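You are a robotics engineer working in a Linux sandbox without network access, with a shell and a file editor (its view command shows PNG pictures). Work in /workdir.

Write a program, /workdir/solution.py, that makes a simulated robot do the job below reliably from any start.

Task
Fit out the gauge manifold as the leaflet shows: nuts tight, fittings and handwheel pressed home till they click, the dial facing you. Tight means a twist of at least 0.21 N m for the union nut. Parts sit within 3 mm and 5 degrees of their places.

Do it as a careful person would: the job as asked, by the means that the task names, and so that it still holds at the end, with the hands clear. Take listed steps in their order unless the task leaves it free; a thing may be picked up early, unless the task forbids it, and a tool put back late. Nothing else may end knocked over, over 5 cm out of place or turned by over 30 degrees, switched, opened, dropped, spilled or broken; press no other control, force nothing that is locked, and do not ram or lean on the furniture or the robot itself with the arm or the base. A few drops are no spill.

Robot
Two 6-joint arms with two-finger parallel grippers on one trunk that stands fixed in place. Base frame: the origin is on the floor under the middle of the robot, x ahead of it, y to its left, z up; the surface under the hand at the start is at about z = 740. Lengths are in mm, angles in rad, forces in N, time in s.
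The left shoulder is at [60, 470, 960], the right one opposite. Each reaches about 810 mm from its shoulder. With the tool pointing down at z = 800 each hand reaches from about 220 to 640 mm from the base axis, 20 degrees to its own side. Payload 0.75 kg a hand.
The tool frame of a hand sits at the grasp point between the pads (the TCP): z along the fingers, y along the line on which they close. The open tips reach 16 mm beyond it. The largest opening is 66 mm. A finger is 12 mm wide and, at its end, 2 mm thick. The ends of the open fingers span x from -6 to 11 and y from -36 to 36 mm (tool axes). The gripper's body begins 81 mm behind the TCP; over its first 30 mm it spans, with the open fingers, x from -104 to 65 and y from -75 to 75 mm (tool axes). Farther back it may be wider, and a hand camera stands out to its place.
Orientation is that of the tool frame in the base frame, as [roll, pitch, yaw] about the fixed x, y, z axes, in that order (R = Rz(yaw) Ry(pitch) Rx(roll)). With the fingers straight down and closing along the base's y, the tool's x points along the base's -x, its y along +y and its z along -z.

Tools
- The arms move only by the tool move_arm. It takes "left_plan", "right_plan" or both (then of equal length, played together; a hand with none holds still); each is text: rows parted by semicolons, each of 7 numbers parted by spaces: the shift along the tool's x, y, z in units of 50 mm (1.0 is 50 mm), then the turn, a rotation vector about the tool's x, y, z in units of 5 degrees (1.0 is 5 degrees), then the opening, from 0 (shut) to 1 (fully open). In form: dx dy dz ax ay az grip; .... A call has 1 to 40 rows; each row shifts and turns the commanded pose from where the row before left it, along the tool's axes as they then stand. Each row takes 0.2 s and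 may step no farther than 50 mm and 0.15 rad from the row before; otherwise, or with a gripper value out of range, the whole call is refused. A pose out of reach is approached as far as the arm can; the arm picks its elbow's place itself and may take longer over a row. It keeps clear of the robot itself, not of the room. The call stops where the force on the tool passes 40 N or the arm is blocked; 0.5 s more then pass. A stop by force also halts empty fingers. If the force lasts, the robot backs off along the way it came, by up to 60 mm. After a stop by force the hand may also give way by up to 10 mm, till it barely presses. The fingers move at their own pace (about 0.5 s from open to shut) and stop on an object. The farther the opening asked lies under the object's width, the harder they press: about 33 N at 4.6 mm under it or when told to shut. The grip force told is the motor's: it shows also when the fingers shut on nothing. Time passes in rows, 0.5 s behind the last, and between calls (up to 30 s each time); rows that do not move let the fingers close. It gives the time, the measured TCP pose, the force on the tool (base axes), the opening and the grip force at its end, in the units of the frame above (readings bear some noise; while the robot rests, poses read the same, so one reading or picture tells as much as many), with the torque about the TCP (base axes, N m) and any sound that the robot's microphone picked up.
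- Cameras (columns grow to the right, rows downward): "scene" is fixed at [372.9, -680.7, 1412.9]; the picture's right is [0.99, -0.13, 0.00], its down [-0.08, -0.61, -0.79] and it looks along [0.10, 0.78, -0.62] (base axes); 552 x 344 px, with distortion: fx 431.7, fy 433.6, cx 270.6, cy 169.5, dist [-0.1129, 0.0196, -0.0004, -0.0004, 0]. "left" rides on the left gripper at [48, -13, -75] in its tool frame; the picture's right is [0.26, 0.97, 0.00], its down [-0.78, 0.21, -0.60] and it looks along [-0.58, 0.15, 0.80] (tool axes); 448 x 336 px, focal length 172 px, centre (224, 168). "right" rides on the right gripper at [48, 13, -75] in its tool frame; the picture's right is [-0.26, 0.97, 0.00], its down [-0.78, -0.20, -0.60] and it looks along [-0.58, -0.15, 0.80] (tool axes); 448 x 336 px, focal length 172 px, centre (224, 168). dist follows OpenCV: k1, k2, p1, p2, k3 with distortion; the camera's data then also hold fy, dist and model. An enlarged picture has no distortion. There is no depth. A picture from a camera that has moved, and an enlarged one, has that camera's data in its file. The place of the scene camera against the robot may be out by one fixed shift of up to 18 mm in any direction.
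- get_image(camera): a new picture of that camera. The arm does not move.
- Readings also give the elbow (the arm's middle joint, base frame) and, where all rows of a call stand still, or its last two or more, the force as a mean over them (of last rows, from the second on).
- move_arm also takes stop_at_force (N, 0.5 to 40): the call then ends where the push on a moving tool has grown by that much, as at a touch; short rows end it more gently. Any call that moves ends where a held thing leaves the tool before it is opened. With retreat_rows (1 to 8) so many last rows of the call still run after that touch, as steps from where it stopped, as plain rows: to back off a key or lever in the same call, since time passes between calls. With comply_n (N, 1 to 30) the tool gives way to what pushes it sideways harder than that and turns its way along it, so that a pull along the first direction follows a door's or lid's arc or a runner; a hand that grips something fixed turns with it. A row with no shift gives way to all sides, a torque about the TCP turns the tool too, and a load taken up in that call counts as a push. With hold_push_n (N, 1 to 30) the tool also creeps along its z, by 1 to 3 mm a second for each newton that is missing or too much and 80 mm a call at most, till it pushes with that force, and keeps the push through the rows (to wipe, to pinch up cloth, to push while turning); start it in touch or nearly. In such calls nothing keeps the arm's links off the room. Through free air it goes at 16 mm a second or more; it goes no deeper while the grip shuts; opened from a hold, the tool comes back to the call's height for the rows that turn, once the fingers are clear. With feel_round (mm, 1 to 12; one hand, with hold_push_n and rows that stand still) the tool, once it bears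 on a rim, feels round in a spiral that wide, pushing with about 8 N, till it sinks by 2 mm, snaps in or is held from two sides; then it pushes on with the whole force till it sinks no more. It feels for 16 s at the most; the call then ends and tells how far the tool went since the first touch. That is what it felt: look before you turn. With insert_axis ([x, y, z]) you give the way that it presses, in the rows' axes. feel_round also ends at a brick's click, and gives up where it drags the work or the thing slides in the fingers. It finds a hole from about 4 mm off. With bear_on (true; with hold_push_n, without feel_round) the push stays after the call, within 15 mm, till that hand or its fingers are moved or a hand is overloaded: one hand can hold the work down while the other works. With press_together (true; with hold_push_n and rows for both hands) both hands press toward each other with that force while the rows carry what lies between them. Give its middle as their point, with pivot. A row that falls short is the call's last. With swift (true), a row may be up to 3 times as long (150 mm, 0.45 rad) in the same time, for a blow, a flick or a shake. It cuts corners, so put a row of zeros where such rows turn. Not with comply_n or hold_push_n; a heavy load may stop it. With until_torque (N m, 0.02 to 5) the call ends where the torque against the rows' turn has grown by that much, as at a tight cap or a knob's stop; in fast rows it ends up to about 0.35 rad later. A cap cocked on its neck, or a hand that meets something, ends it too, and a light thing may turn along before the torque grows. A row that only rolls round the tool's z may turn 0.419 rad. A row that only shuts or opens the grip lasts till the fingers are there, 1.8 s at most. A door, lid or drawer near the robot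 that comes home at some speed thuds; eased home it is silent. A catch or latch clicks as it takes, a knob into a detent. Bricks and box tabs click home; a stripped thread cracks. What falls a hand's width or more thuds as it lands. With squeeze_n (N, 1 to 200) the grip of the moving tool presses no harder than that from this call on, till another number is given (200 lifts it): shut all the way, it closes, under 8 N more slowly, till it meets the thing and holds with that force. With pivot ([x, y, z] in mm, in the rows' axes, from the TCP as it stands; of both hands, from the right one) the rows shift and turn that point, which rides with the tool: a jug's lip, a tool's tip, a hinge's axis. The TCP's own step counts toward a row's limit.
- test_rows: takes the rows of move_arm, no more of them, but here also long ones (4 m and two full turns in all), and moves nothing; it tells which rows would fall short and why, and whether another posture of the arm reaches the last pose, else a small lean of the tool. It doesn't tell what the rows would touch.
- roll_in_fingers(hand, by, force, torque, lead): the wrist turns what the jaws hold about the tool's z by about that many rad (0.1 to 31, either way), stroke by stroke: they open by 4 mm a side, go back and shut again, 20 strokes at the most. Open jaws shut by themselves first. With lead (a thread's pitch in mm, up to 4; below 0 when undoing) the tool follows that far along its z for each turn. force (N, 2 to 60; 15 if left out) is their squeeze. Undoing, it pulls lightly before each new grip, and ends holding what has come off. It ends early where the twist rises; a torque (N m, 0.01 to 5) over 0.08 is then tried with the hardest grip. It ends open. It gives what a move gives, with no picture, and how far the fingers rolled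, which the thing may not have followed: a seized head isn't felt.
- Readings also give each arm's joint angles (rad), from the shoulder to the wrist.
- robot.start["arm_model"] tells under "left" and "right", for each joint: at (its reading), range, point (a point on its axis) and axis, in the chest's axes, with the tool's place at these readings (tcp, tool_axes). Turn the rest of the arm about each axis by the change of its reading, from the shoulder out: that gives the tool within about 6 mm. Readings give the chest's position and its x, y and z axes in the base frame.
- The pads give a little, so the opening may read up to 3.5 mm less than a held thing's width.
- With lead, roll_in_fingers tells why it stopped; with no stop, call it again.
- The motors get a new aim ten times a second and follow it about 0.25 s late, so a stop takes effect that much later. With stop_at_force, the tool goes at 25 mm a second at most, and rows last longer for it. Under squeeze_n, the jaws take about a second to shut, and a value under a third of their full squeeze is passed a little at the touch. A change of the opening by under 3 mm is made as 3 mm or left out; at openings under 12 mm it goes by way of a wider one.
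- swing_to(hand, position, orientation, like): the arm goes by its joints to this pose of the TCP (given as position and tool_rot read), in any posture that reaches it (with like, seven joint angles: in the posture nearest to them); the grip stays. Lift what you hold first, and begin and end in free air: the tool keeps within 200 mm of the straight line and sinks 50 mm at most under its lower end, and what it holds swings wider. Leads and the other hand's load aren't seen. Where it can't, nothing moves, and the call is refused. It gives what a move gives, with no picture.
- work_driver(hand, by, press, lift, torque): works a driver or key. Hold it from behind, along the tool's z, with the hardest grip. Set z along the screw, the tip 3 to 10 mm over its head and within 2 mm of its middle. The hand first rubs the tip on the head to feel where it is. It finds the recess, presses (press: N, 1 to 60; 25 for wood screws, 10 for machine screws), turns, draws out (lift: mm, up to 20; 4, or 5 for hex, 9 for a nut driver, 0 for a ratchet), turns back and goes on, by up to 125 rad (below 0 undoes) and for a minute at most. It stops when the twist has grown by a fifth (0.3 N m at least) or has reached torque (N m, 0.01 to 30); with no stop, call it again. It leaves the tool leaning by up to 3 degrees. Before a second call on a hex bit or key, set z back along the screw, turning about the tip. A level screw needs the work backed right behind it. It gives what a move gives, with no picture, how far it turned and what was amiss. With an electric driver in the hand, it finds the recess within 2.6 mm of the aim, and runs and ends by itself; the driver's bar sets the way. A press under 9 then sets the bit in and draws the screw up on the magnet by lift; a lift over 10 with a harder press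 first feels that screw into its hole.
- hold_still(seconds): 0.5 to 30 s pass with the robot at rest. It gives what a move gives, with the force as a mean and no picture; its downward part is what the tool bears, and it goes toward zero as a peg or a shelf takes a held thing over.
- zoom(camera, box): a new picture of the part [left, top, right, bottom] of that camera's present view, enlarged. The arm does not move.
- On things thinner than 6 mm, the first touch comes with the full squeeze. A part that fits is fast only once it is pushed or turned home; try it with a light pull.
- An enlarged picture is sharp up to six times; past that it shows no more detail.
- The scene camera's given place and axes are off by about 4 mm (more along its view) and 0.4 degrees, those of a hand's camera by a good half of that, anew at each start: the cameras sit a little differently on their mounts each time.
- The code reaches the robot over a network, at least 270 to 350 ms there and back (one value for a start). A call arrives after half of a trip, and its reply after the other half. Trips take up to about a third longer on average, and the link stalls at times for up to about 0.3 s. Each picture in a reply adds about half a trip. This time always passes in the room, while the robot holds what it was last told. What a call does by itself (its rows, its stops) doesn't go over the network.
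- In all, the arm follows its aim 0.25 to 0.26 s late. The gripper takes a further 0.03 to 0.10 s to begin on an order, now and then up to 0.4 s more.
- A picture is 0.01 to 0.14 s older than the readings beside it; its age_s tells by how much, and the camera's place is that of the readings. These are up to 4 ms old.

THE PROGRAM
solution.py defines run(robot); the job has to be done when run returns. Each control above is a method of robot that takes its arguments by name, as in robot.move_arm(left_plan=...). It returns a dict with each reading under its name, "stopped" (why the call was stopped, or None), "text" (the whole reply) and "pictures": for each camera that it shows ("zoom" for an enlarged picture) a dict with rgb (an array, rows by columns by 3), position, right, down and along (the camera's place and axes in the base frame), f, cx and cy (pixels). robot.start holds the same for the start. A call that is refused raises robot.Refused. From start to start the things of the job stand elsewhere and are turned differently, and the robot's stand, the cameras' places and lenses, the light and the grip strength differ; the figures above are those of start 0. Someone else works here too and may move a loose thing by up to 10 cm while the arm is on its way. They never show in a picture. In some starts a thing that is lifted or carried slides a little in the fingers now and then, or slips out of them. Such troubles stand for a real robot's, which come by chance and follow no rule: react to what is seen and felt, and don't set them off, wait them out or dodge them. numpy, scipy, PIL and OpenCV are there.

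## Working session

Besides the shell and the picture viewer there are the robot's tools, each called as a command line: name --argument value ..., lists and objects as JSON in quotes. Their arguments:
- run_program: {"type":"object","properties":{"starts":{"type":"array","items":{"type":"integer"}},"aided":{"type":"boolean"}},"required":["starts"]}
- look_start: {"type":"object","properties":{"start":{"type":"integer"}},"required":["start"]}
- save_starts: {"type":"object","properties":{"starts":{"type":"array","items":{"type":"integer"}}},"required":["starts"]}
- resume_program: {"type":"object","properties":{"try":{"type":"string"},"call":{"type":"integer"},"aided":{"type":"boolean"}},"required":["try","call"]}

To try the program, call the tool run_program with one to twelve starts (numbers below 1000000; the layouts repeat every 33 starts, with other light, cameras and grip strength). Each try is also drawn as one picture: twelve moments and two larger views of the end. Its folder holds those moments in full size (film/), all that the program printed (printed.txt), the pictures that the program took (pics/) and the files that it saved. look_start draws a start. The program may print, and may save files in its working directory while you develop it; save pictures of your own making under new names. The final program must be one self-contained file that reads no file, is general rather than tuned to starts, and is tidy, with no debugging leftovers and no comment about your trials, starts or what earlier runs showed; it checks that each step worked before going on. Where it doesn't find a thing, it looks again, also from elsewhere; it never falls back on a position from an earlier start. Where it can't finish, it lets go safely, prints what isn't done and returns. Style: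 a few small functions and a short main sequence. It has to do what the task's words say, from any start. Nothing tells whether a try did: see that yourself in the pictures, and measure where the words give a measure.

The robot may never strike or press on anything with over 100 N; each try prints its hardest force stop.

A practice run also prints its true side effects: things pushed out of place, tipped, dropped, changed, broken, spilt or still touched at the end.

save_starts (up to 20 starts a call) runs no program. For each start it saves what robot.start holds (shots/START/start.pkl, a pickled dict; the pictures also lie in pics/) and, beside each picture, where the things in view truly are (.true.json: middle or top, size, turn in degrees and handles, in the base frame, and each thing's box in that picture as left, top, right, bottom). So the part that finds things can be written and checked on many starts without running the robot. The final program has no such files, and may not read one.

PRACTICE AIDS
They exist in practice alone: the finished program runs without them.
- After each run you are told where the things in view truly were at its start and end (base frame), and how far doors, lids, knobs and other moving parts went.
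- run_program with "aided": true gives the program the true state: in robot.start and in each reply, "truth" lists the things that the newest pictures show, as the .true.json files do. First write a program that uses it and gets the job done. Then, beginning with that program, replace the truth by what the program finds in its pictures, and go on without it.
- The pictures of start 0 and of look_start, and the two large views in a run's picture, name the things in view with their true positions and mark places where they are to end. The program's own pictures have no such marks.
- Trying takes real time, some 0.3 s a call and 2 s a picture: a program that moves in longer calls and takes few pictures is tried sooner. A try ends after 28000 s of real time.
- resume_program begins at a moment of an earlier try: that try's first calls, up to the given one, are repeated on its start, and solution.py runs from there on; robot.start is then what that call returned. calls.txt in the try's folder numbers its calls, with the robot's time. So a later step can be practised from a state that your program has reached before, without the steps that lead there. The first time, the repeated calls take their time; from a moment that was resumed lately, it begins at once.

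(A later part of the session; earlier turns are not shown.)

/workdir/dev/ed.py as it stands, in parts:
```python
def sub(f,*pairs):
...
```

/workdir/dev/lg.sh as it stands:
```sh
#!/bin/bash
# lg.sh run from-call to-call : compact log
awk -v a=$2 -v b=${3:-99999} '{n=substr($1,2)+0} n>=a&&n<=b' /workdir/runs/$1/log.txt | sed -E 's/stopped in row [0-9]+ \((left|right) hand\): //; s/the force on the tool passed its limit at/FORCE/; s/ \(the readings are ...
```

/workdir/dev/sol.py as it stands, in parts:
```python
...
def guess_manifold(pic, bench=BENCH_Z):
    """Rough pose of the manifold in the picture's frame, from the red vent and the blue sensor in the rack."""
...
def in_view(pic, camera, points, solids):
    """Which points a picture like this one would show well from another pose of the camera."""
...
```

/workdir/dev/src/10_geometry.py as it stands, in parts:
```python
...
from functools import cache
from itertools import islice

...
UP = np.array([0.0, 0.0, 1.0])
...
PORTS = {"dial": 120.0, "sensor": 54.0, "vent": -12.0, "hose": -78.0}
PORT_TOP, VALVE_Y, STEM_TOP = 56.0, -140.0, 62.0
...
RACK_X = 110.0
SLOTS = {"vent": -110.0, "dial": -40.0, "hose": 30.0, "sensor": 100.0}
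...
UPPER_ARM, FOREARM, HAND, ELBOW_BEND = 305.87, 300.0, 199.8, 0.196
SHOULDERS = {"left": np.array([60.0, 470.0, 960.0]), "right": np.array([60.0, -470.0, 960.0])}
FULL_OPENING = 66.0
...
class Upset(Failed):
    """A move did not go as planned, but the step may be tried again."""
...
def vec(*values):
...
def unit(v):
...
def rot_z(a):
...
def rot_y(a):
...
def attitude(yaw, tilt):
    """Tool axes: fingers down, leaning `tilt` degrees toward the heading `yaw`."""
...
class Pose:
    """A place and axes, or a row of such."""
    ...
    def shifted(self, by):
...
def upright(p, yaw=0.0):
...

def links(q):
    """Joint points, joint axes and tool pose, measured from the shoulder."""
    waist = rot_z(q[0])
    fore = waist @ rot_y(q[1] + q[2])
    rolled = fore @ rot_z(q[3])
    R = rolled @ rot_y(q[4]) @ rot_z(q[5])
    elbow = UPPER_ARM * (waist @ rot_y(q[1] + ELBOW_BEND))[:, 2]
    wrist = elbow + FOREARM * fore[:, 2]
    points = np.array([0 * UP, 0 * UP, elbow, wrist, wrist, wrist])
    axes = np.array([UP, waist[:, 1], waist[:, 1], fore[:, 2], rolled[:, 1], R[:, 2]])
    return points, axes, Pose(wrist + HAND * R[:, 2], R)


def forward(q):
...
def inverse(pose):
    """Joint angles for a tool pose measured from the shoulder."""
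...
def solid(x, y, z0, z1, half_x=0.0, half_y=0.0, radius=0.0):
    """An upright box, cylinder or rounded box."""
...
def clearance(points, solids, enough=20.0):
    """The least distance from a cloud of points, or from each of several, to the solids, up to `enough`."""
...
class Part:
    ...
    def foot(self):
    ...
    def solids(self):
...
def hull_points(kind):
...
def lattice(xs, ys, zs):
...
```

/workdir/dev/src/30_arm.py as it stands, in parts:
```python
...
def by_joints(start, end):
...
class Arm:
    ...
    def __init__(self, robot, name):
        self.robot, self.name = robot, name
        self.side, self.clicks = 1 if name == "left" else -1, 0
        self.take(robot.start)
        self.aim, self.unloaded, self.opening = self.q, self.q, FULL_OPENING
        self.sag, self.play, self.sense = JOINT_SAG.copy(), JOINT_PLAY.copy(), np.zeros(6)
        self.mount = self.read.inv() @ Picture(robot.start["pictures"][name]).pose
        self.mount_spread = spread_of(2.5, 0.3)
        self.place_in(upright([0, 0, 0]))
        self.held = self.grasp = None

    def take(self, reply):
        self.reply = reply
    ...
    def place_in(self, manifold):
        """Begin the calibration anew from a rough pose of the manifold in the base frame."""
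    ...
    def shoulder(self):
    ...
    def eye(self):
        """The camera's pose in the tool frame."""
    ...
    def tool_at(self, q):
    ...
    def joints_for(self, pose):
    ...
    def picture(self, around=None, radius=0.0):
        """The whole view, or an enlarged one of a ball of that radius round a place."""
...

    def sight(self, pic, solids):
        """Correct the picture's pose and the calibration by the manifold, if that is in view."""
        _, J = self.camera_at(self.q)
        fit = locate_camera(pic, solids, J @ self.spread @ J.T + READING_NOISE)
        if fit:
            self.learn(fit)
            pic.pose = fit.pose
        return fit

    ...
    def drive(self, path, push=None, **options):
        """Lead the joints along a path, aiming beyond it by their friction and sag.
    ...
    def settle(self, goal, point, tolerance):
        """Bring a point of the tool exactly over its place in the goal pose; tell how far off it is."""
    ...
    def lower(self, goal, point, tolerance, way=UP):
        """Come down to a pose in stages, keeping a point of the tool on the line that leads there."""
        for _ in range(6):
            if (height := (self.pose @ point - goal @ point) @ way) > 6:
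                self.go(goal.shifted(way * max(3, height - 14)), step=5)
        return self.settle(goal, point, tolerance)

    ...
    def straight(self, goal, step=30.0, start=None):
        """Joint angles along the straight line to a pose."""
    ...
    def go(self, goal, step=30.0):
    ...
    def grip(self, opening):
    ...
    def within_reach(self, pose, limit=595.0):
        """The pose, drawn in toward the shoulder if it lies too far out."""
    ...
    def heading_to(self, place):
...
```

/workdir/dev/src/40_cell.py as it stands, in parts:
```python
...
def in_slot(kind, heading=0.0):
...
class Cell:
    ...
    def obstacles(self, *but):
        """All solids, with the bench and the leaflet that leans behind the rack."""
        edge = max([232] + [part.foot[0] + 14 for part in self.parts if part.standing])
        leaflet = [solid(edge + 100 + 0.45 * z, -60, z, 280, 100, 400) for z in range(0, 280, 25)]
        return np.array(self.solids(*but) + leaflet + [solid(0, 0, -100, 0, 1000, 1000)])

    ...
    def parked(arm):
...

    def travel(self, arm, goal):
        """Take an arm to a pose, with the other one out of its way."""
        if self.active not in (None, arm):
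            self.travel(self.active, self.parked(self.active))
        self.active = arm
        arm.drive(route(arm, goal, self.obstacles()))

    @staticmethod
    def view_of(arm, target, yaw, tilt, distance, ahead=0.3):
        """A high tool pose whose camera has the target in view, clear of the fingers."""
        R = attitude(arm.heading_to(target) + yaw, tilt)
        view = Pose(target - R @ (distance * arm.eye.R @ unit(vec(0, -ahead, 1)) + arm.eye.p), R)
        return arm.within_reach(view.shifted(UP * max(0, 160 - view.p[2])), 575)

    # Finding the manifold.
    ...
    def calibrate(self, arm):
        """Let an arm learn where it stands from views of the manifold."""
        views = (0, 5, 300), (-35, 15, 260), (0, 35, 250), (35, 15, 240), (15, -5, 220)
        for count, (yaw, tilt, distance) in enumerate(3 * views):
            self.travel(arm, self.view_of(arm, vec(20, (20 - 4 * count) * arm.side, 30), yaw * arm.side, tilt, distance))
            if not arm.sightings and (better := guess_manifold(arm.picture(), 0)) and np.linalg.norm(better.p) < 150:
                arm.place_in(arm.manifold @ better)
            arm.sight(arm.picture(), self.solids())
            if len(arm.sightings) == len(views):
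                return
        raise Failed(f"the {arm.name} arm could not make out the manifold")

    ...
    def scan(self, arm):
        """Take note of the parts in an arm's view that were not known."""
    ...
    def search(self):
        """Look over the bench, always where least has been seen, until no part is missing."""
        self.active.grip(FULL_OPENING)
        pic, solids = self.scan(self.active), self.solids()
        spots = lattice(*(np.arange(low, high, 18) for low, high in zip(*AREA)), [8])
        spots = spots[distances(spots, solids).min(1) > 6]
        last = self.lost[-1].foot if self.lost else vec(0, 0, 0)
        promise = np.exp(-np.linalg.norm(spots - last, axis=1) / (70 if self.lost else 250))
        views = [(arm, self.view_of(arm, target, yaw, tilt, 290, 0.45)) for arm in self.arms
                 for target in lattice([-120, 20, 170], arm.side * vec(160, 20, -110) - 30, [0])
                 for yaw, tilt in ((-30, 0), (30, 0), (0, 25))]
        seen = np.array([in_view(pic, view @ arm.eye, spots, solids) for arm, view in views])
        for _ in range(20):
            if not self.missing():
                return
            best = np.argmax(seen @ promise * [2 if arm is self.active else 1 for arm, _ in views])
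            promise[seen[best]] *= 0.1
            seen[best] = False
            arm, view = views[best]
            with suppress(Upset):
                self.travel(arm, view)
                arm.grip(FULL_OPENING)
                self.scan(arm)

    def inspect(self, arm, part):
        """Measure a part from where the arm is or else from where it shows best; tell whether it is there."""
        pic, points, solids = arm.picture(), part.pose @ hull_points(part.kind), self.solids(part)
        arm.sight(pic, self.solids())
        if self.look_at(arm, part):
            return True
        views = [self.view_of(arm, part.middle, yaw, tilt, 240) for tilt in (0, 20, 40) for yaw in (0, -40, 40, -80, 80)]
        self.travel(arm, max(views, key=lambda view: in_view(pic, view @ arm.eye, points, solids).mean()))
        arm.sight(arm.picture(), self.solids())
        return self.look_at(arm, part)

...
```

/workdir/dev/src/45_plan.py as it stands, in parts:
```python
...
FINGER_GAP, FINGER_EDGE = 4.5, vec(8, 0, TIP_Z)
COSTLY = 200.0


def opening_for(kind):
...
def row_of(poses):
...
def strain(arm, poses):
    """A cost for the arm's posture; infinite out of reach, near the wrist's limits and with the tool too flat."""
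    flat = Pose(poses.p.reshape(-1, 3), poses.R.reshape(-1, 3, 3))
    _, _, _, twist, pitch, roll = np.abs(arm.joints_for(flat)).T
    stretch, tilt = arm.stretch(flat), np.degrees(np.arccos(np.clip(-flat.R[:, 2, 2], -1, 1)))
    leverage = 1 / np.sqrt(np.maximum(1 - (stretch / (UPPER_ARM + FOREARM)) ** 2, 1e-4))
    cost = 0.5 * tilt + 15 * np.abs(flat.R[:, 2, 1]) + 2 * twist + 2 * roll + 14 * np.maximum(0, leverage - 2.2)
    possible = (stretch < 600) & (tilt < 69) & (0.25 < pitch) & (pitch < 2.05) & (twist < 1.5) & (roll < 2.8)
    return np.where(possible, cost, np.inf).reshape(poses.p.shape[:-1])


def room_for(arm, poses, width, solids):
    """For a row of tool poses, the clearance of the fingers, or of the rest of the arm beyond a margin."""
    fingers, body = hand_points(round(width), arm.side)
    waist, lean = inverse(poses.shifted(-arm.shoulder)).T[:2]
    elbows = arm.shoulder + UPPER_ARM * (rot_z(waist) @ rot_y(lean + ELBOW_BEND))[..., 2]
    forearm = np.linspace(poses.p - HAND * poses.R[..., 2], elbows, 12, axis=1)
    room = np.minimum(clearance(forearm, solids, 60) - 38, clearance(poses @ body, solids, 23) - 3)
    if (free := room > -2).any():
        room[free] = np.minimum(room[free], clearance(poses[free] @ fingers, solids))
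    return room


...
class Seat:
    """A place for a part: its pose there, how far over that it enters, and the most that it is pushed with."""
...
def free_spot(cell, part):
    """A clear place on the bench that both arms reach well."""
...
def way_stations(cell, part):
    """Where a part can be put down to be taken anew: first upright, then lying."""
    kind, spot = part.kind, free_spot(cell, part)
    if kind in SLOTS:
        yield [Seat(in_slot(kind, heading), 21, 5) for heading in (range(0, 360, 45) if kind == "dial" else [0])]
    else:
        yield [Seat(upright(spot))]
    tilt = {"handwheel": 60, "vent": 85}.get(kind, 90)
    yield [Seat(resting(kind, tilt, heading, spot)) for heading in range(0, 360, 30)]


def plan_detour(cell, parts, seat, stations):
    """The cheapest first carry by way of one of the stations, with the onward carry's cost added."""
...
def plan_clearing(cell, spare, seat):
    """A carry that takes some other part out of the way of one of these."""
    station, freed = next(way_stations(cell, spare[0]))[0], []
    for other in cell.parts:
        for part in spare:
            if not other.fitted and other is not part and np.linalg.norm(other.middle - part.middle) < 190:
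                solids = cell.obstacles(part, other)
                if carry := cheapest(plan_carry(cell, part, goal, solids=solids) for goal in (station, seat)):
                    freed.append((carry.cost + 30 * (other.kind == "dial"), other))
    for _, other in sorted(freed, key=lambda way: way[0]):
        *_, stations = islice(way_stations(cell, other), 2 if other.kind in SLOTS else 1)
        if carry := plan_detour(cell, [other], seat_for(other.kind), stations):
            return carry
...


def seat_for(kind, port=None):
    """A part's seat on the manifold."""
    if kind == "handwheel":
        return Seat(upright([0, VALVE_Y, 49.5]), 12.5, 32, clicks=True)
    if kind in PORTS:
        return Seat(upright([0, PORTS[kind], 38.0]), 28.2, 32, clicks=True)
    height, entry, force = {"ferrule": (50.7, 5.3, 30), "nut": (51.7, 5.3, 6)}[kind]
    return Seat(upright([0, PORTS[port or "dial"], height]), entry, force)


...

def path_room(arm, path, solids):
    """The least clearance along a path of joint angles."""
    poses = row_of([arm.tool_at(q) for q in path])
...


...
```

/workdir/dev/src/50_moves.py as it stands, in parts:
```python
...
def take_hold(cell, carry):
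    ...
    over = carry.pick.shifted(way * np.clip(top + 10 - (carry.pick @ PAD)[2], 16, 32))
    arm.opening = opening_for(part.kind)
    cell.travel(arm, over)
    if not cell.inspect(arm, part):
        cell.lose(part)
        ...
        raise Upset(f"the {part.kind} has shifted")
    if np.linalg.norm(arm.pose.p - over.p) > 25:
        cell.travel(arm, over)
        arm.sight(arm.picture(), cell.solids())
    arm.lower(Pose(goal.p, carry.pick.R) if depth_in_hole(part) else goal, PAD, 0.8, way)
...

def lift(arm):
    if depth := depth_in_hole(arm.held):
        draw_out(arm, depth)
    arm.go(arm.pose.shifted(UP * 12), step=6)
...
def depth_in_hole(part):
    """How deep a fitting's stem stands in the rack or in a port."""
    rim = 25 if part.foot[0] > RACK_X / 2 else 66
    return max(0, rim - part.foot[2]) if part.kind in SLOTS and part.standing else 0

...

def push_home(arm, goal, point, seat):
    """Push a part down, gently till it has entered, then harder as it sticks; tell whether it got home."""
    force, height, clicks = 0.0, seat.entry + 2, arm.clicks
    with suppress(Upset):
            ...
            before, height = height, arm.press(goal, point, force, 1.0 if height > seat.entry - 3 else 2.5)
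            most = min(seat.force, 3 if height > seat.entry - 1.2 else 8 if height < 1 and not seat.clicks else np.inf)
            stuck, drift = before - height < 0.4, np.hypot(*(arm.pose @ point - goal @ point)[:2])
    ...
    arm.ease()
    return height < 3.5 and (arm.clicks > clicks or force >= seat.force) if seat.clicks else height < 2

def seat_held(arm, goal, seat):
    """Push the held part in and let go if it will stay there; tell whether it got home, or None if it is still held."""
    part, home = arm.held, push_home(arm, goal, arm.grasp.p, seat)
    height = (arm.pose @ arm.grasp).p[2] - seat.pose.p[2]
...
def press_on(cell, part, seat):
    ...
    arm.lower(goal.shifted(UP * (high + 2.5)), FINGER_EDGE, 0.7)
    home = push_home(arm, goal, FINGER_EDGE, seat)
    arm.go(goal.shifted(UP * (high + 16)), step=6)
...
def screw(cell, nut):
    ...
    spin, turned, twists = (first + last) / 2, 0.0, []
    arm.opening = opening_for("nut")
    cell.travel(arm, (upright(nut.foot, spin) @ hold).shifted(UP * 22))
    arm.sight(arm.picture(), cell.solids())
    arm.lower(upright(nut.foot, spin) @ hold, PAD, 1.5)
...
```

View /tmp/a.png

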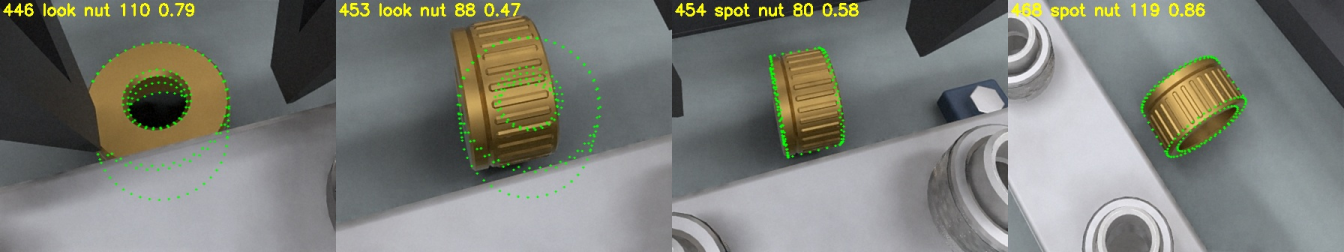

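```bash
cd /workdir/dev; for s in 4 9 14; do echo == $s; ./lg.sh 031_start$s 0 | awk '/STEP 10/,/STEP 11/' | cut -c1-230; done; grep -l . /workdir/runs/031_start9/*.txt; ./lg.sh 031_start9 0 | grep -A12 "CARRY sensor" | cut -c1-230
```

```text
== 4
#785 STEP 10 dial None real 1074s
#785 CARRY dial [110.0,-40.0,4.0] tilt 0 left cost 63 tool 36/36 reach 571/386 to [0.0,120.0,38.0]
#789 look dial n145 s0.86 True at [110.8,-40.7,3.8] moved [0.8,-0.7,-0.2] tilt 0.5 yaw 0.0
#815 draw 1.0@-0/0.4 3.6@-2/0.7 2.4@-1/0.8 3.0@-2/0.7 5.0@-4/0.8 5.7@-2/0.5 6.7@-3/0.6 9.1@-5/1.0 9.6@-2/0.4 13.0@-4/1.4 ... .2@-5/0.7 16.3@-2/0.9 17.0@-4/0.2 19.9@-5/0.9 20.8@-3/0.3 22.7@-4/0.5 21.9@-2/0.7 22.7@-4/0.8 27.5@-5/1.4
#817 hand dial n117 s0.67 moved(tool) [1.3,1.1,-1.5] [-0.5,0.8,0.5] w 47.3
#820 hand dial n139 s0.81 moved(tool) [-0.3,1.2,-0.6] [-0.3,0.1,1.0] w 47.3
#852 push True 29.5@0/0.9 29.4@0/1.1 27.8@1/1.0 26.3@1/0.8 26.2@1/0.8 23.8@2/0.9 22.5@2/0.5 17.7@2/2.0 14.7@2/1.7 10.3@2 ... 0.3@2/0.5 0.3@3/0.6 0.5@4/1.0 0.4@5/0.8 0.1@6/0.1 0.1@7/0.1 -0.0@9/0.7 0.1@10/0.1 -0.7@12/1.6!heard: snap
#856 look dial n138 s0.87 True at [0.2,119.7,37.1] moved [0.2,-0.3,-0.9] tilt 0.1 yaw 0.9
#856 carried True
#856 STEP 11 sensor None real 1146s
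== 9
#864 STEP 10 dial None real 1167s
#864 CARRY dial [110.0,-40.0,4.0] tilt 0 right cost 78 tool 44/44 reach 530/573 to [0.0,120.0,38.0]
#867 look dial n145 s0.92 True at [110.9,-39.5,4.2] moved [0.9,0.5,0.2] tilt 0.5 yaw 0.0
#885 draw 2.4@-0/0.2 5.0@-0/0.9 6.7@-0/0.9 8.4@-0/0.4 9.7@-0/0.6 12.2@-2/0.7 14.0@-1/0.9 14.6@-0/1.1 19.7@-2/1.6 25.6@-1/2.5
#887 hand dial n146 s0.87 moved(tool) [0.7,2.0,-0.9] [-2.0,2.1,1.0] w 47.8
#890 hand dial n147 s0.89 moved(tool) [-0.0,-0.1,-0.0] [0.0,0.0,-0.0] w 47.8
#918 !! Upset FORCE 42 N
#919 push True 29.4@0/0.3 27.7@0/0.5 27.2@0/1.1 25.7@0/0.5 25.0@0/0.4 22.9@0/0.4 22.5@0/0.6 19.7@0/0.3 15.4@0/0.7 14.3@0 ... .9 0.9@2/0.7 0.8@3/0.3 1.0@4/0.7 1.1@5/0.5 0.9@6/0.7 0.7@7/1.0 0.8@9/1.4 0.8@10/2.5 0.7@12/2.8 0.6@15/3.4
#923 look dial n137 s0.93 True at [0.9,120.5,37.2] moved [0.9,0.5,-0.8] tilt 0.1 yaw -4.4
#923 carried True
#923 STEP 11 sensor None real 1227s
== 14
#811 STEP 10 dial None real 1069s
#811 CARRY dial [110.0,-40.0,4.0] tilt 0 right cost 78 tool 44/44 reach 527/570 to [0.0,120.0,38.0]
#814 look dial n145 s0.91 True at [110.6,-39.8,2.8] moved [0.6,0.2,-1.2] tilt 0.7 yaw 0.2
#833 draw 0.5@-0/0.4 0.4@-2/0.4 2.2@-3/1.2 2.9@-2/1.1 4.8@-3/1.0 5.8@-2/1.4 7.3@-3/1.4 8.7@-4/1.4 9.2@-6/1.2 15.7@-8/3.3 21.3@-4/2.9 21.9@-2/1.6 24.0@-3/0.8 24.7@-2/1.0
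#835 hand dial n140 s0.86 moved(tool) [2.5,0.1,-0.9] [-0.2,2.4,0.2] w 47.7
#838 hand dial n144 s0.89 moved(tool) [0.1,0.1,-0.0] [-0.1,-0.1,0.1] w 47.7
#874 !! Upset FORCE 40 N
#875 push True 27.2@0/0.1 26.1@0/0.2 24.1@0/0.4 20.7@0/1.3 17.8@0/1.4 13.9@0/1.2 12.0@0/1.3 11.4@0/1.5 10.9@0/1.6 10.9@0 ... 5 1.0@4/0.8 0.6@5/0.8 0.6@5/0.5 0.6@6/0.6 0.7@7/0.6 0.6@9/0.6 0.8@10/1.0 0.8@12/1.0 0.8@15/1.7 0.9@18/2.6
#879 look dial n135 s0.87 True at [0.8,120.5,37.7] moved [0.8,0.5,-0.3] tilt 0.3 yaw -3.4
#879 carried True
#879 STEP 11 sensor None real 1143s
/workdir/runs/031_start9/calls.txt
/workdir/runs/031_start9/log.txt
/workdir/runs/031_start9/spy.txt
#563 CARRY sensor [110.0,100.0,4.0] tilt 0 left cost 100 tool 66/24 reach 539/438 to [-126.0,-41.6,15.0]
#567 look sensor n171 s0.96 True at [110.4,100.2,4.1] moved [0.4,0.2,0.1] tilt 0.2 
#583 draw 1.1@-0/0.5 3.2@-2/1.1 4.1@-1/0.3 7.2@-2/1.1 7.3@-1/0.1 8.9@-3/1.0 11.5@-1/1.3 12.4@-1/0.6 14.7@-2/0.7 16.8@-1/1.2 17.9@-1/0.7 22.6@-2/1.3 25.7@-1/0.8
#585 hand sensor n159 s0.91 moved(tool) [0.0,-0.1,-0.7] [0.0,-0.7,-0.0] w 28.8
#589 hand sensor n160 s0.91 moved(tool) [0.4,0.4,2.1] [-0.1,0.3,-0.2] w 28.7
#598 push True 2.0@0/1.3 -0.9@1/1.7 -0.7@1/1.1 -0.7@2/1.1
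#602 look sensor n193 s0.94 True at [-126.6,-41.4,14.5] moved [-0.6,0.1,-0.5] tilt 89.9 
#602 carried True
#602 CARRY nut [182.1,44.4,0.6] tilt 0 left cost 62 tool 44/44 reach 577/532 to [0.0,-78.0,51.7]
#605 look nut n132 s0.85 True at [181.8,44.0,0.9] moved [-0.3,-0.3,0.3] tilt 0.2 
#609 hand nut n106 s0.90 moved(tool) [-0.6,-0.1,0.5] [-0.0,-0.2,0.0] w 31.2
#612 hand nut n106 s0.90 moved(tool) [-0.0,-0.0,0.0] [-0.0,-0.0,0.0] w 31.2
#622 push False 8.9@0/1.9 7.6@1/1.8 3.8@1/1.8 6.8@1/1.9 7.2@2/1.3 5.1@3/1.4 5.5@3/1.6
--
#923 CARRY sensor [-126.6,-41.4,14.5] tilt 90 left cost 50 tool 24/66 reach 438/531 to [0.0,54.0,38.0]
#927 look sensor n191 s0.94 True at [-126.5,-41.5,14.5] moved [0.0,-0.1,0.1] tilt 90.0 
#934 hand sensor n161 s0.91 moved(tool) [-0.2,0.0,0.4] [-0.0,-0.1,-0.0] w 28.8
#937 hand sensor n163 s0.92 moved(tool) [-0.2,-0.0,0.1] [0.0,0.0,0.0] w 28.8
#967 push True 28.5@0/0.2 25.7@0/0.7 22.1@0/0.5 17.9@0/0.7 14.2@0/0.3 11.5@0/0.7 9.6@0/0.6 6.7@0/0.5 3.3@0/0.5 2.0@0/0.5 0.5@0/0.6 0.5@0/0.4 0.4@1/0.4 0.3@2/0.5 0.6@3/0.4 0.6@4/0.5 0.3@5/0.4 -0.6@6/0.8!heard: snap
#971 look sensor n163 s0.93 True at [0.0,54.1,37.9] moved [0.0,0.1,-0.1] tilt 0.4 
#971 carried True
#971 STEP 12 handwheel None real 1284s
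#971 CARRY handwheel [-161.9,-128.9,1.5] tilt 0 right cost 1 tool 0/0 reach 420/526 to [0.0,-140.0,49.5]
#975 look handwheel n126 s0.76 True at [-163.0,-130.0,-0.6] moved [-1.1,-1.1,-2.1] tilt 0.2 
#983 hand handwheel n94 s0.82 moved(tool) [-0.3,-0.2,-0.1] [0.4,-0.6,0.2] w 30.2
#986 hand handwheel n93 s0.82 moved(tool) [0.0,-0.0,-0.0] [0.1,0.1,0.1] w 30.2
#1005 push True 13.5@0/1.6 11.9@0/1.0 9.9@0/0.8 7.0@0/0.4 3.5@0/0.9 1.5@0/0.6 1.4@0/0.9 1.6@1/0.8 1.5@2/1.0 1.2@3/0.8 1.0@4/0.6 1.1@5/0.8 0.6@6/0.8!heard: snap
```

```bash
cd /workdir/dev; ./lg.sh 031_start14 450 500 | cut -c1-200; python3 sp.py 031_start14 870 876 | cut -c1-200;  python3 sp.py 031_start9 912 920 | cut -c1-200; ./lg.sh 031_start4 510 530 | cut -c1-200
```

```text
#450 look nut n105 s0.91 True at [-0.2,54.2,47.6] moved [-0.2,0.2,-0.1] tilt 0.2 
#450 STEP 6 nut vent real 556s
#450 CARRY nut [-120.2,-215.4,0.0] tilt 0 right cost 20 tool 14/14 reach 328/560 to [0.0,-12.0,51.7]
#454 look nut n157 s0.84 True at [-120.1,-214.7,-0.1] moved [0.1,0.7,-0.1] tilt 0.2 
#460 !! Upset the held thing left the tool
#460 recover 
#465 look nut n176 s0.89 True at [-117.2,-212.9,-0.4] moved [-1.3,1.0,-15.8] tilt 0.3 
#465 searched v110,-110 d110,-40 h110,30 s110,100 n175,130 h-155,-19 n-117,-213 missing []
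#465 CARRY nut [-117.2,-212.9,-0.4] tilt 0 right cost 21 tool 14/14 reach 331/560 to [0.0,-12.0,51.7]
#468 look nut n165 s0.87 True at [-116.9,-212.4,-0.3] moved [0.3,0.5,0.1] tilt 0.2 
#474 hand nut n123 s0.87 moved(tool) [0.6,-0.0,0.2] [-0.2,0.5,0.1] w 30.9
#477 hand nut n122 s0.87 moved(tool) [0.0,-0.1,-0.1] [0.2,-0.1,-0.0] w 30.9
#493 push True 3.6@0/0.7 2.8@0/0.7 0.1@0/0.2 0.1@0/0.2 -0.4@1/0.2 -0.4@1/0.2 -0.3@2/0.1 -0.0@3/0.4 -0.3@4/0.4 -0.0@5/0.4 -0.1@6/0.3
#497 look nut n155 s0.86 True at [-0.1,-12.2,51.0] moved [-0.1,-0.2,-0.7] tilt 0.4 
#497 carried True
#497 SCREW right tool 16 span 110
#870 r 2 [460.7,114.7,858.7] F [2.3,1.4,11.7] w 47.7 reach 565 
#871 r 2 [460.6,114.7,858.7] F [8.8,11.6,13.7] w 47.7 reach 564 
#872 r 2 [460.4,114.4,858.7] F [10.9,15.6,16.0] w 47.7 reach 564 
#873 r 2 [460.0,114.1,858.6] F [18.9,28.4,18.7] w 47.7 reach 563 
#874 r 2 [459.7,113.7,858.3] F [-3.0,-6.5,-4.6] w 47.7  heard: snap stopped in row 2 (right hand): the force on the tool passed its limit at 40 N (the readings are from after the stop); the commanded 
#875 r 2 [459.9,113.8,858.3] F [6.3,10.9,-4.5] w 47.7 reach 569 
#876 r 2 [460.2,113.6,858.5] F [4.7,7.5,-1.6] w 57.7  
#912 r 2 [459.2,117.3,853.4] F [2.8,1.1,9.5] w 47.5 reach 576 
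#913 r 2 [459.0,117.2,853.3] F [13.6,20.9,11.4] w 47.5 reach 575 
#914 r 2 [458.7,116.9,853.3] F [13.1,21.4,12.7] w 47.5 reach 575 
#915 r 2 [458.2,116.9,853.4] F [-2.1,-4.2,12.0] w 47.5 reach 575 
#916 r 2 [458.1,116.7,853.4] F [4.9,4.2,13.8] w 47.4 reach 574 
#917 r 2 [457.8,116.5,853.3] F [13.9,21.2,17.0] w 47.4 reach 574 
#918 r 2 [457.5,116.5,852.8] F [-4.0,-7.4,-5.1] w 47.4  heard: snap stopped in row 2 (right hand): the force on the tool passed its limit at 42 N (the readings are from after the stop); the commanded 
#919 r 2 [457.6,116.7,852.7] F [-1.1,-2.2,-7.6] w 47.5 reach 576 
#920 r 2 [457.4,116.5,852.7] F [-0.5,-0.4,-3.1] w 58.6  
#512 stroke left 34/130 True w 30.6 9 37 39 41 
#517 look nut n99 s0.89 True at [0.1,-11.7,47.4] moved [0.1,0.3,-0.3] tilt 0.0 
#517 STEP 7 nut hose real 709s
#517 CARRY nut [182.8,68.9,-0.0] tilt 0 left cost 99 tool 28/28 reach 588/540 to [0.0,-78.0,51.7]
#520 look nut n150 s0.85 True at [175.6,64.2,2.0] moved [-7.2,-4.7,2.0] tilt 0.2 
#520 !! Upset the nut has shifted
#520 recover 
#522 CARRY nut [175.6,64.2,2.0] tilt 0 left cost 105 tool 28/28 reach 591/546 to [0.0,-78.0,51.7]
#525 look nut n152 s0.86 True at [175.5,63.8,2.3] moved [-0.1,-0.4,0.3] tilt 0.4 
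```

```bash
cd /workdir/dev; cp -r src src_031
python3 - <<'E'
from ed import *
sub('10_geometry.py',
('''def links(q):
    """Joint points, joint axes and tool pose, measured from the shoulder."""
    waist = rot_z(q[0])
    fore = waist @ rot_y(q[1] + q[2])
    rolled = fore @ rot_z(q[3])
    R = rolled @ rot_y(q[4]) @ rot_z(q[5])
    elbow = UPPER_ARM * (waist @ rot_y(q[1] + ELBOW_BEND))[:, 2]
    wrist = elbow + FOREARM * fore[:, 2]
    points = np.array([0 * UP, 0 * UP, elbow, wrist, wrist, wrist])
    axes = np.array([UP, waist[:, 1], waist[:, 1], fore[:, 2], rolled[:, 1], R[:, 2]])
    return points, axes, Pose(wrist + HAND * R[:, 2], R)
''','''def links(q):
    """Joint points, joint axes and tool pose, measured from the shoulder, for joint angles or a row of such."""
    q = q.T
    waist = rot_z(q[0])
    fore = waist @ rot_y(q[1] + q[2])
    rolled = fore @ rot_z(q[3])
    R = rolled @ rot_y(q[4]) @ rot_z(q[5])
    elbow = UPPER_ARM * (waist @ rot_y(q[1] + ELBOW_BEND))[..., 2]
    wrist = elbow + FOREARM * fore[..., 2]
    points = np.array([0 * elbow, 0 * elbow, elbow, wrist, wrist, wrist])
    axes = np.array([waist[..., 2], waist[..., 1], waist[..., 1], fore[..., 2], rolled[..., 1], R[..., 2]])
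    return points, axes, Pose(wrist + HAND * R[..., 2], R)
'''))
sub('30_arm.py',
('''        self.held = self.grasp = None
''','''        self.held = self.grasp = None
        self.shunned = []
'''),
('''            if (height := (self.pose @ point - goal @ point) @ way) > 6:
                self.go(''','''            if (height := (self.pose @ point - goal @ point) @ way) > 6:
                self.settle(goal.shifted(way * height), point, 2.5)
                self.go('''))
sub('40_cell.py',
('''        edge = max([232] + [part.foot[0] + 14 for part in self.parts if part.standing])''',
 '''        edge = max([215] + [part.foot[0] + 38 for part in self.parts if part.standing])'''),
('''    def travel(self, arm, goal):
        """Take an arm to a pose, with the other one out of its way."""
        if self.active not in (None, arm):
            self.travel(self.active, self.parked(self.active))
        self.active = arm
        arm.drive(route(arm, goal, self.obstacles()))

    @staticmethod
    def view_of(arm, target, yaw, tilt, distance, ahead=0.3):
        """A high tool pose whose camera has the target in view, clear of the fingers."""
        R = attitude(arm.heading_to(target) + yaw, tilt)
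        view = Pose(target - R @ (distance * arm.eye.R @ unit(vec(0, -ahead, 1)) + arm.eye.p), R)
        return arm.within_reach(view.shifted(UP * max(0, 160 - view.p[2])), 575)
''','''    def travel(self, arm, goal, opening=None):
        """Take an arm to a pose, with the other one out of its way, setting its fingers before it comes down."""
        if self.active not in (None, arm):
            self.travel(self.active, self.parked(self.active))
        self.active = arm
        over, down = route(arm, goal, self.obstacles(), opening)
        if opening not in (None, arm.opening):
            arm.drive(over)
            arm.grip(opening)
            over = []
        arm.drive(over + down)

    def views_of(self, arm, target, ways, ahead=0.3):
        """High tool poses, by yaw, tilt and distance, that have room and show the target clear of the fingers."""
        for yaw, tilt, distance in ways:
            R = attitude(arm.heading_to(target) + yaw * arm.side, tilt)
            view = Pose(target - R @ (distance * arm.eye.R @ unit(vec(0, -ahead, 1)) + arm.eye.p), R)
            view = arm.within_reach(view.shifted(UP * max(0, 160 - view.p[2])), 575)
            if np.isfinite(strain(arm, view)) and room_for(arm, row_of([view]), FULL_OPENING, self.obstacles()) > 6:
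                yield view
'''),
('''        views = (0, 5, 300), (-35, 15, 260), (0, 35, 250), (35, 15, 240), (15, -5, 220)
        for count, (yaw, tilt, distance) in enumerate(3 * views):
            self.travel(arm, self.view_of(arm, vec(20, (20 - 4 * count) * arm.side, 30), yaw * arm.side, tilt, distance))
            if not arm.sightings and (better := guess_manifold(arm.picture(), 0)) and np.linalg.norm(better.p) < 150:
                arm.place_in(arm.manifold @ better)
            arm.sight(arm.picture(), self.solids())
            if len(arm.sightings) == len(views):
                return
''','''        ways = (0, 5, 300), (-35, 15, 260), (0, 35, 250), (35, 15, 240), (15, -5, 220)
        for view in (view for y in (10, -15, -40) for view in self.views_of(arm, vec(20, y * arm.side, 30), ways)):
            with suppress(Upset):
                self.travel(arm, view)
            if not arm.sightings and (better := guess_manifold(arm.picture(), 0)) and np.linalg.norm(better.p) < 150:
                arm.place_in(arm.manifold @ better)
            arm.sight(arm.picture(), self.solids())
            if len(arm.sightings) == len(ways):
                return
'''),
('''        self.active.grip(FULL_OPENING)
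        pic, solids''','''        pic, solids'''),
('''        views = [(arm, self.view_of(arm, target, yaw, tilt, 290, 0.45)) for arm in self.arms
                 for target in lattice([-120, 20, 170], arm.side * vec(160, 20, -110) - 30, [0])
                 for yaw, tilt in ((-30, 0), (30, 0), (0, 25))]
''','''        views = [(arm, view) for arm in self.arms
                 for target in lattice([-120, 20, 170], arm.side * vec(160, 20, -110) - 30, [0])
                 for view in self.views_of(arm, target, [(-30, 0, 290), (30, 0, 290), (0, 25, 290)], 0.45)]
'''),
('''                self.travel(arm, view)
                arm.grip(FULL_OPENING)
                self.scan(arm)''','''                self.travel(arm, view, FULL_OPENING)
                self.scan(arm)'''),
('''        views = [self.view_of(arm, part.middle, yaw, tilt, 240) for tilt in (0, 20, 40) for yaw in (0, -40, 40, -80, 80)]
        self.travel(arm, max(views, key=lambda view: in_view(pic, view @ arm.eye, points, solids).mean()))
        arm.sight(arm.picture(), self.solids())
''','''        views = self.views_of(arm, part.middle, product((0, -40, 40, -80, 80), (0, 20, 40), [240]))
        if view := max(views, key=lambda view: in_view(pic, view @ arm.eye, points, solids).mean(), default=None):
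            self.travel(arm, view, FULL_OPENING)
            arm.sight(arm.picture(), self.solids())
'''))
sub('10_geometry.py',('from itertools import islice','from itertools import product'))
sub('45_plan.py',
('''COSTLY = 200.0
''','''COSTLY, FIRM_PUSH = 200.0, 32.0
STAND = solid(-320, 0, 0, 842, 500, 1000)
'''),
('''    """A cost for the arm's posture; infinite out of reach, near the wrist's limits and with the tool too flat."""
    flat = Pose(poses.p.reshape(-1, 3), poses.R.reshape(-1, 3, 3))
    _, _, _, twist, pitch, roll = np.abs(arm.joints_for(flat)).T
''','''    """A cost for the arm's posture; infinite out of reach, near the joints' limits and with the tool too flat."""
    flat = Pose(poses.p.reshape(-1, 3), poses.R.reshape(-1, 3, 3))
    _, lean, _, twist, pitch, roll = np.abs(arm.joints_for(flat)).T
'''),
('''    possible = (stretch < 600) & (tilt < 69) & (0.25 < pitch) & (pitch < 2.05) & (twist < 1.5) & (roll < 2.8)
''','''    cost += 3 * sum((np.linalg.norm(flat.p - pose.p, axis=1) < 12) & ((flat.R * pose.R).sum((1, 2)) > 2.96)
                    for pose in arm.shunned) ** 2
    possible = (stretch < 600) & (tilt < 69) & (lean < 1.17) & (abs(pitch - 1.15) < 0.9) & (twist < 1.5) & (roll < 2.8)
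'''),
('''    waist, lean = inverse(poses.shifted(-arm.shoulder)).T[:2]
    elbows = arm.shoulder + UPPER_ARM * (rot_z(waist) @ rot_y(lean + ELBOW_BEND))[..., 2]
    forearm = np.linspace(poses.p - HAND * poses.R[..., 2], elbows, 12, axis=1)
    room = np.minimum(clearance(forearm, solids, 60) - 38, clearance(poses @ body, solids, 23) - 3)
''','''    joints = arm.joints_for(poses)
    forearm = arm.shoulder + np.linspace(*links(joints + arm.calibration[3:9])[0][2:4], 12, axis=1)
    as_read = forward(joints).shifted(SHOULDERS[arm.name])
    room = np.min([clearance(forearm, solids, 60) - 38, clearance(poses @ body, solids, 23) - 3,
                   clearance(as_read @ np.vstack([body, fingers[::6]]), [STAND])], 0)
'''),
('''    """Where a part can be put down to be taken anew: first upright, then lying."""
    kind, spot = part.kind, free_spot(cell, part)
    if kind in SLOTS:
        yield [Seat(in_slot(kind, heading), 21, 5) for heading in (range(0, 360, 45) if kind == "dial" else [0])]
    else:
        yield''','''    """Where a part can be put down to be taken anew: first upright, if it can stand, then lying."""
    kind, spot = part.kind, free_spot(cell, part)
    if kind not in SLOTS:
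        yield'''),
('''        *_, stations = islice(way_stations(cell, other), 2 if other.kind in SLOTS else 1)
        if carry := plan_detour(cell, [other], seat_for(other.kind), stations):''',
'''        if carry := plan_detour(cell, [other], seat_for(other.kind), next(way_stations(cell, other))):'''),
('''        return Seat(upright([0, VALVE_Y, 49.5]), 12.5, 32, clicks=True)
    if kind in PORTS:
        return Seat(upright([0, PORTS[kind], 38.0]), 28.2, 32, clicks=True)
''','''        return Seat(upright([0, VALVE_Y, 49.5]), 12.5, 20, clicks=True)
    if kind in PORTS:
        return Seat(upright([0, PORTS[kind], 38.0]), 28.2, 8 if kind == "dial" else 15, clicks=True)
'''))
s=open('src/45_plan.py').read(); i=s.index('def path_room')
open('src/45_plan.py','w').write(s[:i]+'''def path_room(arm, path, solids, width):
    """The least clearance along a path of joint angles."""
    poses = arm.tool_at(np.array(path))
    room = room_for(arm, poses, width, solids).min()
    return min(room, clearance(poses @ arm.grasp @ hull_points(arm.held.kind), solids).min()) if arm.held else room


def route(arm, goal, solids, opening):
    """Joint angles that lead up and across, and then down to the goal, as low as leaves good room."""
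    start, best = arm.pose, (-1.0, None)
    width = max(arm.width, arm.opening)
    cramped = min(0, path_room(arm, [arm.q], solids, width))
    for height, slant in product(range(0, 290, 20), (0, 0.4)):
        over = [pose.shifted(max(height - pose.p[2], rise) * (UP - slant * unit((pose.p - arm.shoulder) * [1, 1, 0])))
                for pose, rise in ((start, 0), (goal, 10))]
        over = [arm.within_reach(pose, 601) for pose in over]
        across = by_joints(*map(arm.joints_for, over))
        up, down = arm.straight(over[0], 25), arm.straight(goal, 10, over[1])
        room = min(path_room(arm, up, solids, width) + 3 - cramped, path_room(arm, across, solids, width) - 6,
                   path_room(arm, across[-1:] + down, solids, opening or width) + 3) - 2 * slant
        if room > best[0] + 1:
            best = room, (up + across, down)
        if room > 7:
            break
    if not best[1]:
        raise Upset("there is no free way")
    return best[1]
''')
sub('50_moves.py',
('''    arm.opening = opening_for(part.kind)
    cell.travel(arm, over)
    if not''','''    cell.travel(arm, over, opening_for(part.kind))
    if not'''),
('''    if np.linalg.norm(arm.pose.p - over.p) > 25:
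        cell.travel(arm, over)
''','''    if arm.opening != opening_for(part.kind):
        cell.travel(arm, over, opening_for(part.kind))
'''),
('''def lift(arm):
    if depth''','''def lift(arm):
    arm.held.pose = arm.pose @ arm.grasp
    if depth'''),
('''    rim = 25 if part.foot[0] > RACK_X / 2 else 66
''','''    rim = 25 if abs(part.foot[0] - RACK_X) < 8 else 66 if abs(part.foot[0]) < 8 else 0
'''),
('''def push_home(arm, goal, point, seat):
    """Push a part down, gently till it has entered, then harder as it sticks; tell whether it got home."""
''','''def push_home(arm, goal, point, seat, limit):
    """Push a part down, gently till it has entered, then harder as it sticks; tell whether it got home."""
'''),
('most = min(seat.force, 3 if','most = min(limit, 3 if'),
('(arm.clicks > clicks or force >= seat.force) if','(arm.clicks > clicks or force >= FIRM_PUSH) if'),
('push_home(arm, goal, arm.grasp.p, seat)','push_home(arm, goal, arm.grasp.p, seat, seat.force)'),
('''    arm.opening = opening_for(part.kind)
    cell.travel(arm, goal.shifted(UP * (high + 16)))
''','''    cell.travel(arm, goal.shifted(UP * (high + 16)), opening_for("ferrule"))
'''),
('push_home(arm, goal, FINGER_EDGE, seat)','push_home(arm, goal, FINGER_EDGE, seat, FIRM_PUSH)'),
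('''    arm.opening = opening_for("nut")
    cell.travel(arm, (upright(nut.foot, spin) @ hold).shifted(UP * 22))
''','''    cell.travel(arm, (upright(nut.foot, spin) @ hold).shifted(UP * 22), opening_for("nut"))
'''))
E
cat ed.py; grep -n "def sits_at" -A62 src/50_moves.py | head -5
```

```text
def sub(f,*pairs):
    s=open('/workdir/dev/src/'+f).read()
    for a,b in pairs:
        assert s.count(a)==1,(f,a,s.count(a))
        s=s.replace(a,b)
    open('/workdir/dev/src/'+f,'w').write(s)
def between(f,a,b,new):
    s=open('/workdir/dev/src/'+f).read(); i=s.index(a); j=s.index(b,i+1) if b else len(s)
    open('/workdir/dev/src/'+f,'w').write(s[:i]+new+s[j:])
135:def sits_at(part, pose):
136-    tilt = np.degrees(np.linalg.norm(matched(part.kind, part.pose, pose).minus(part.pose)[3:]))
137-    return np.linalg.norm(part.foot - pose.p) < 2.8 and tilt < 6
138-
139-
```

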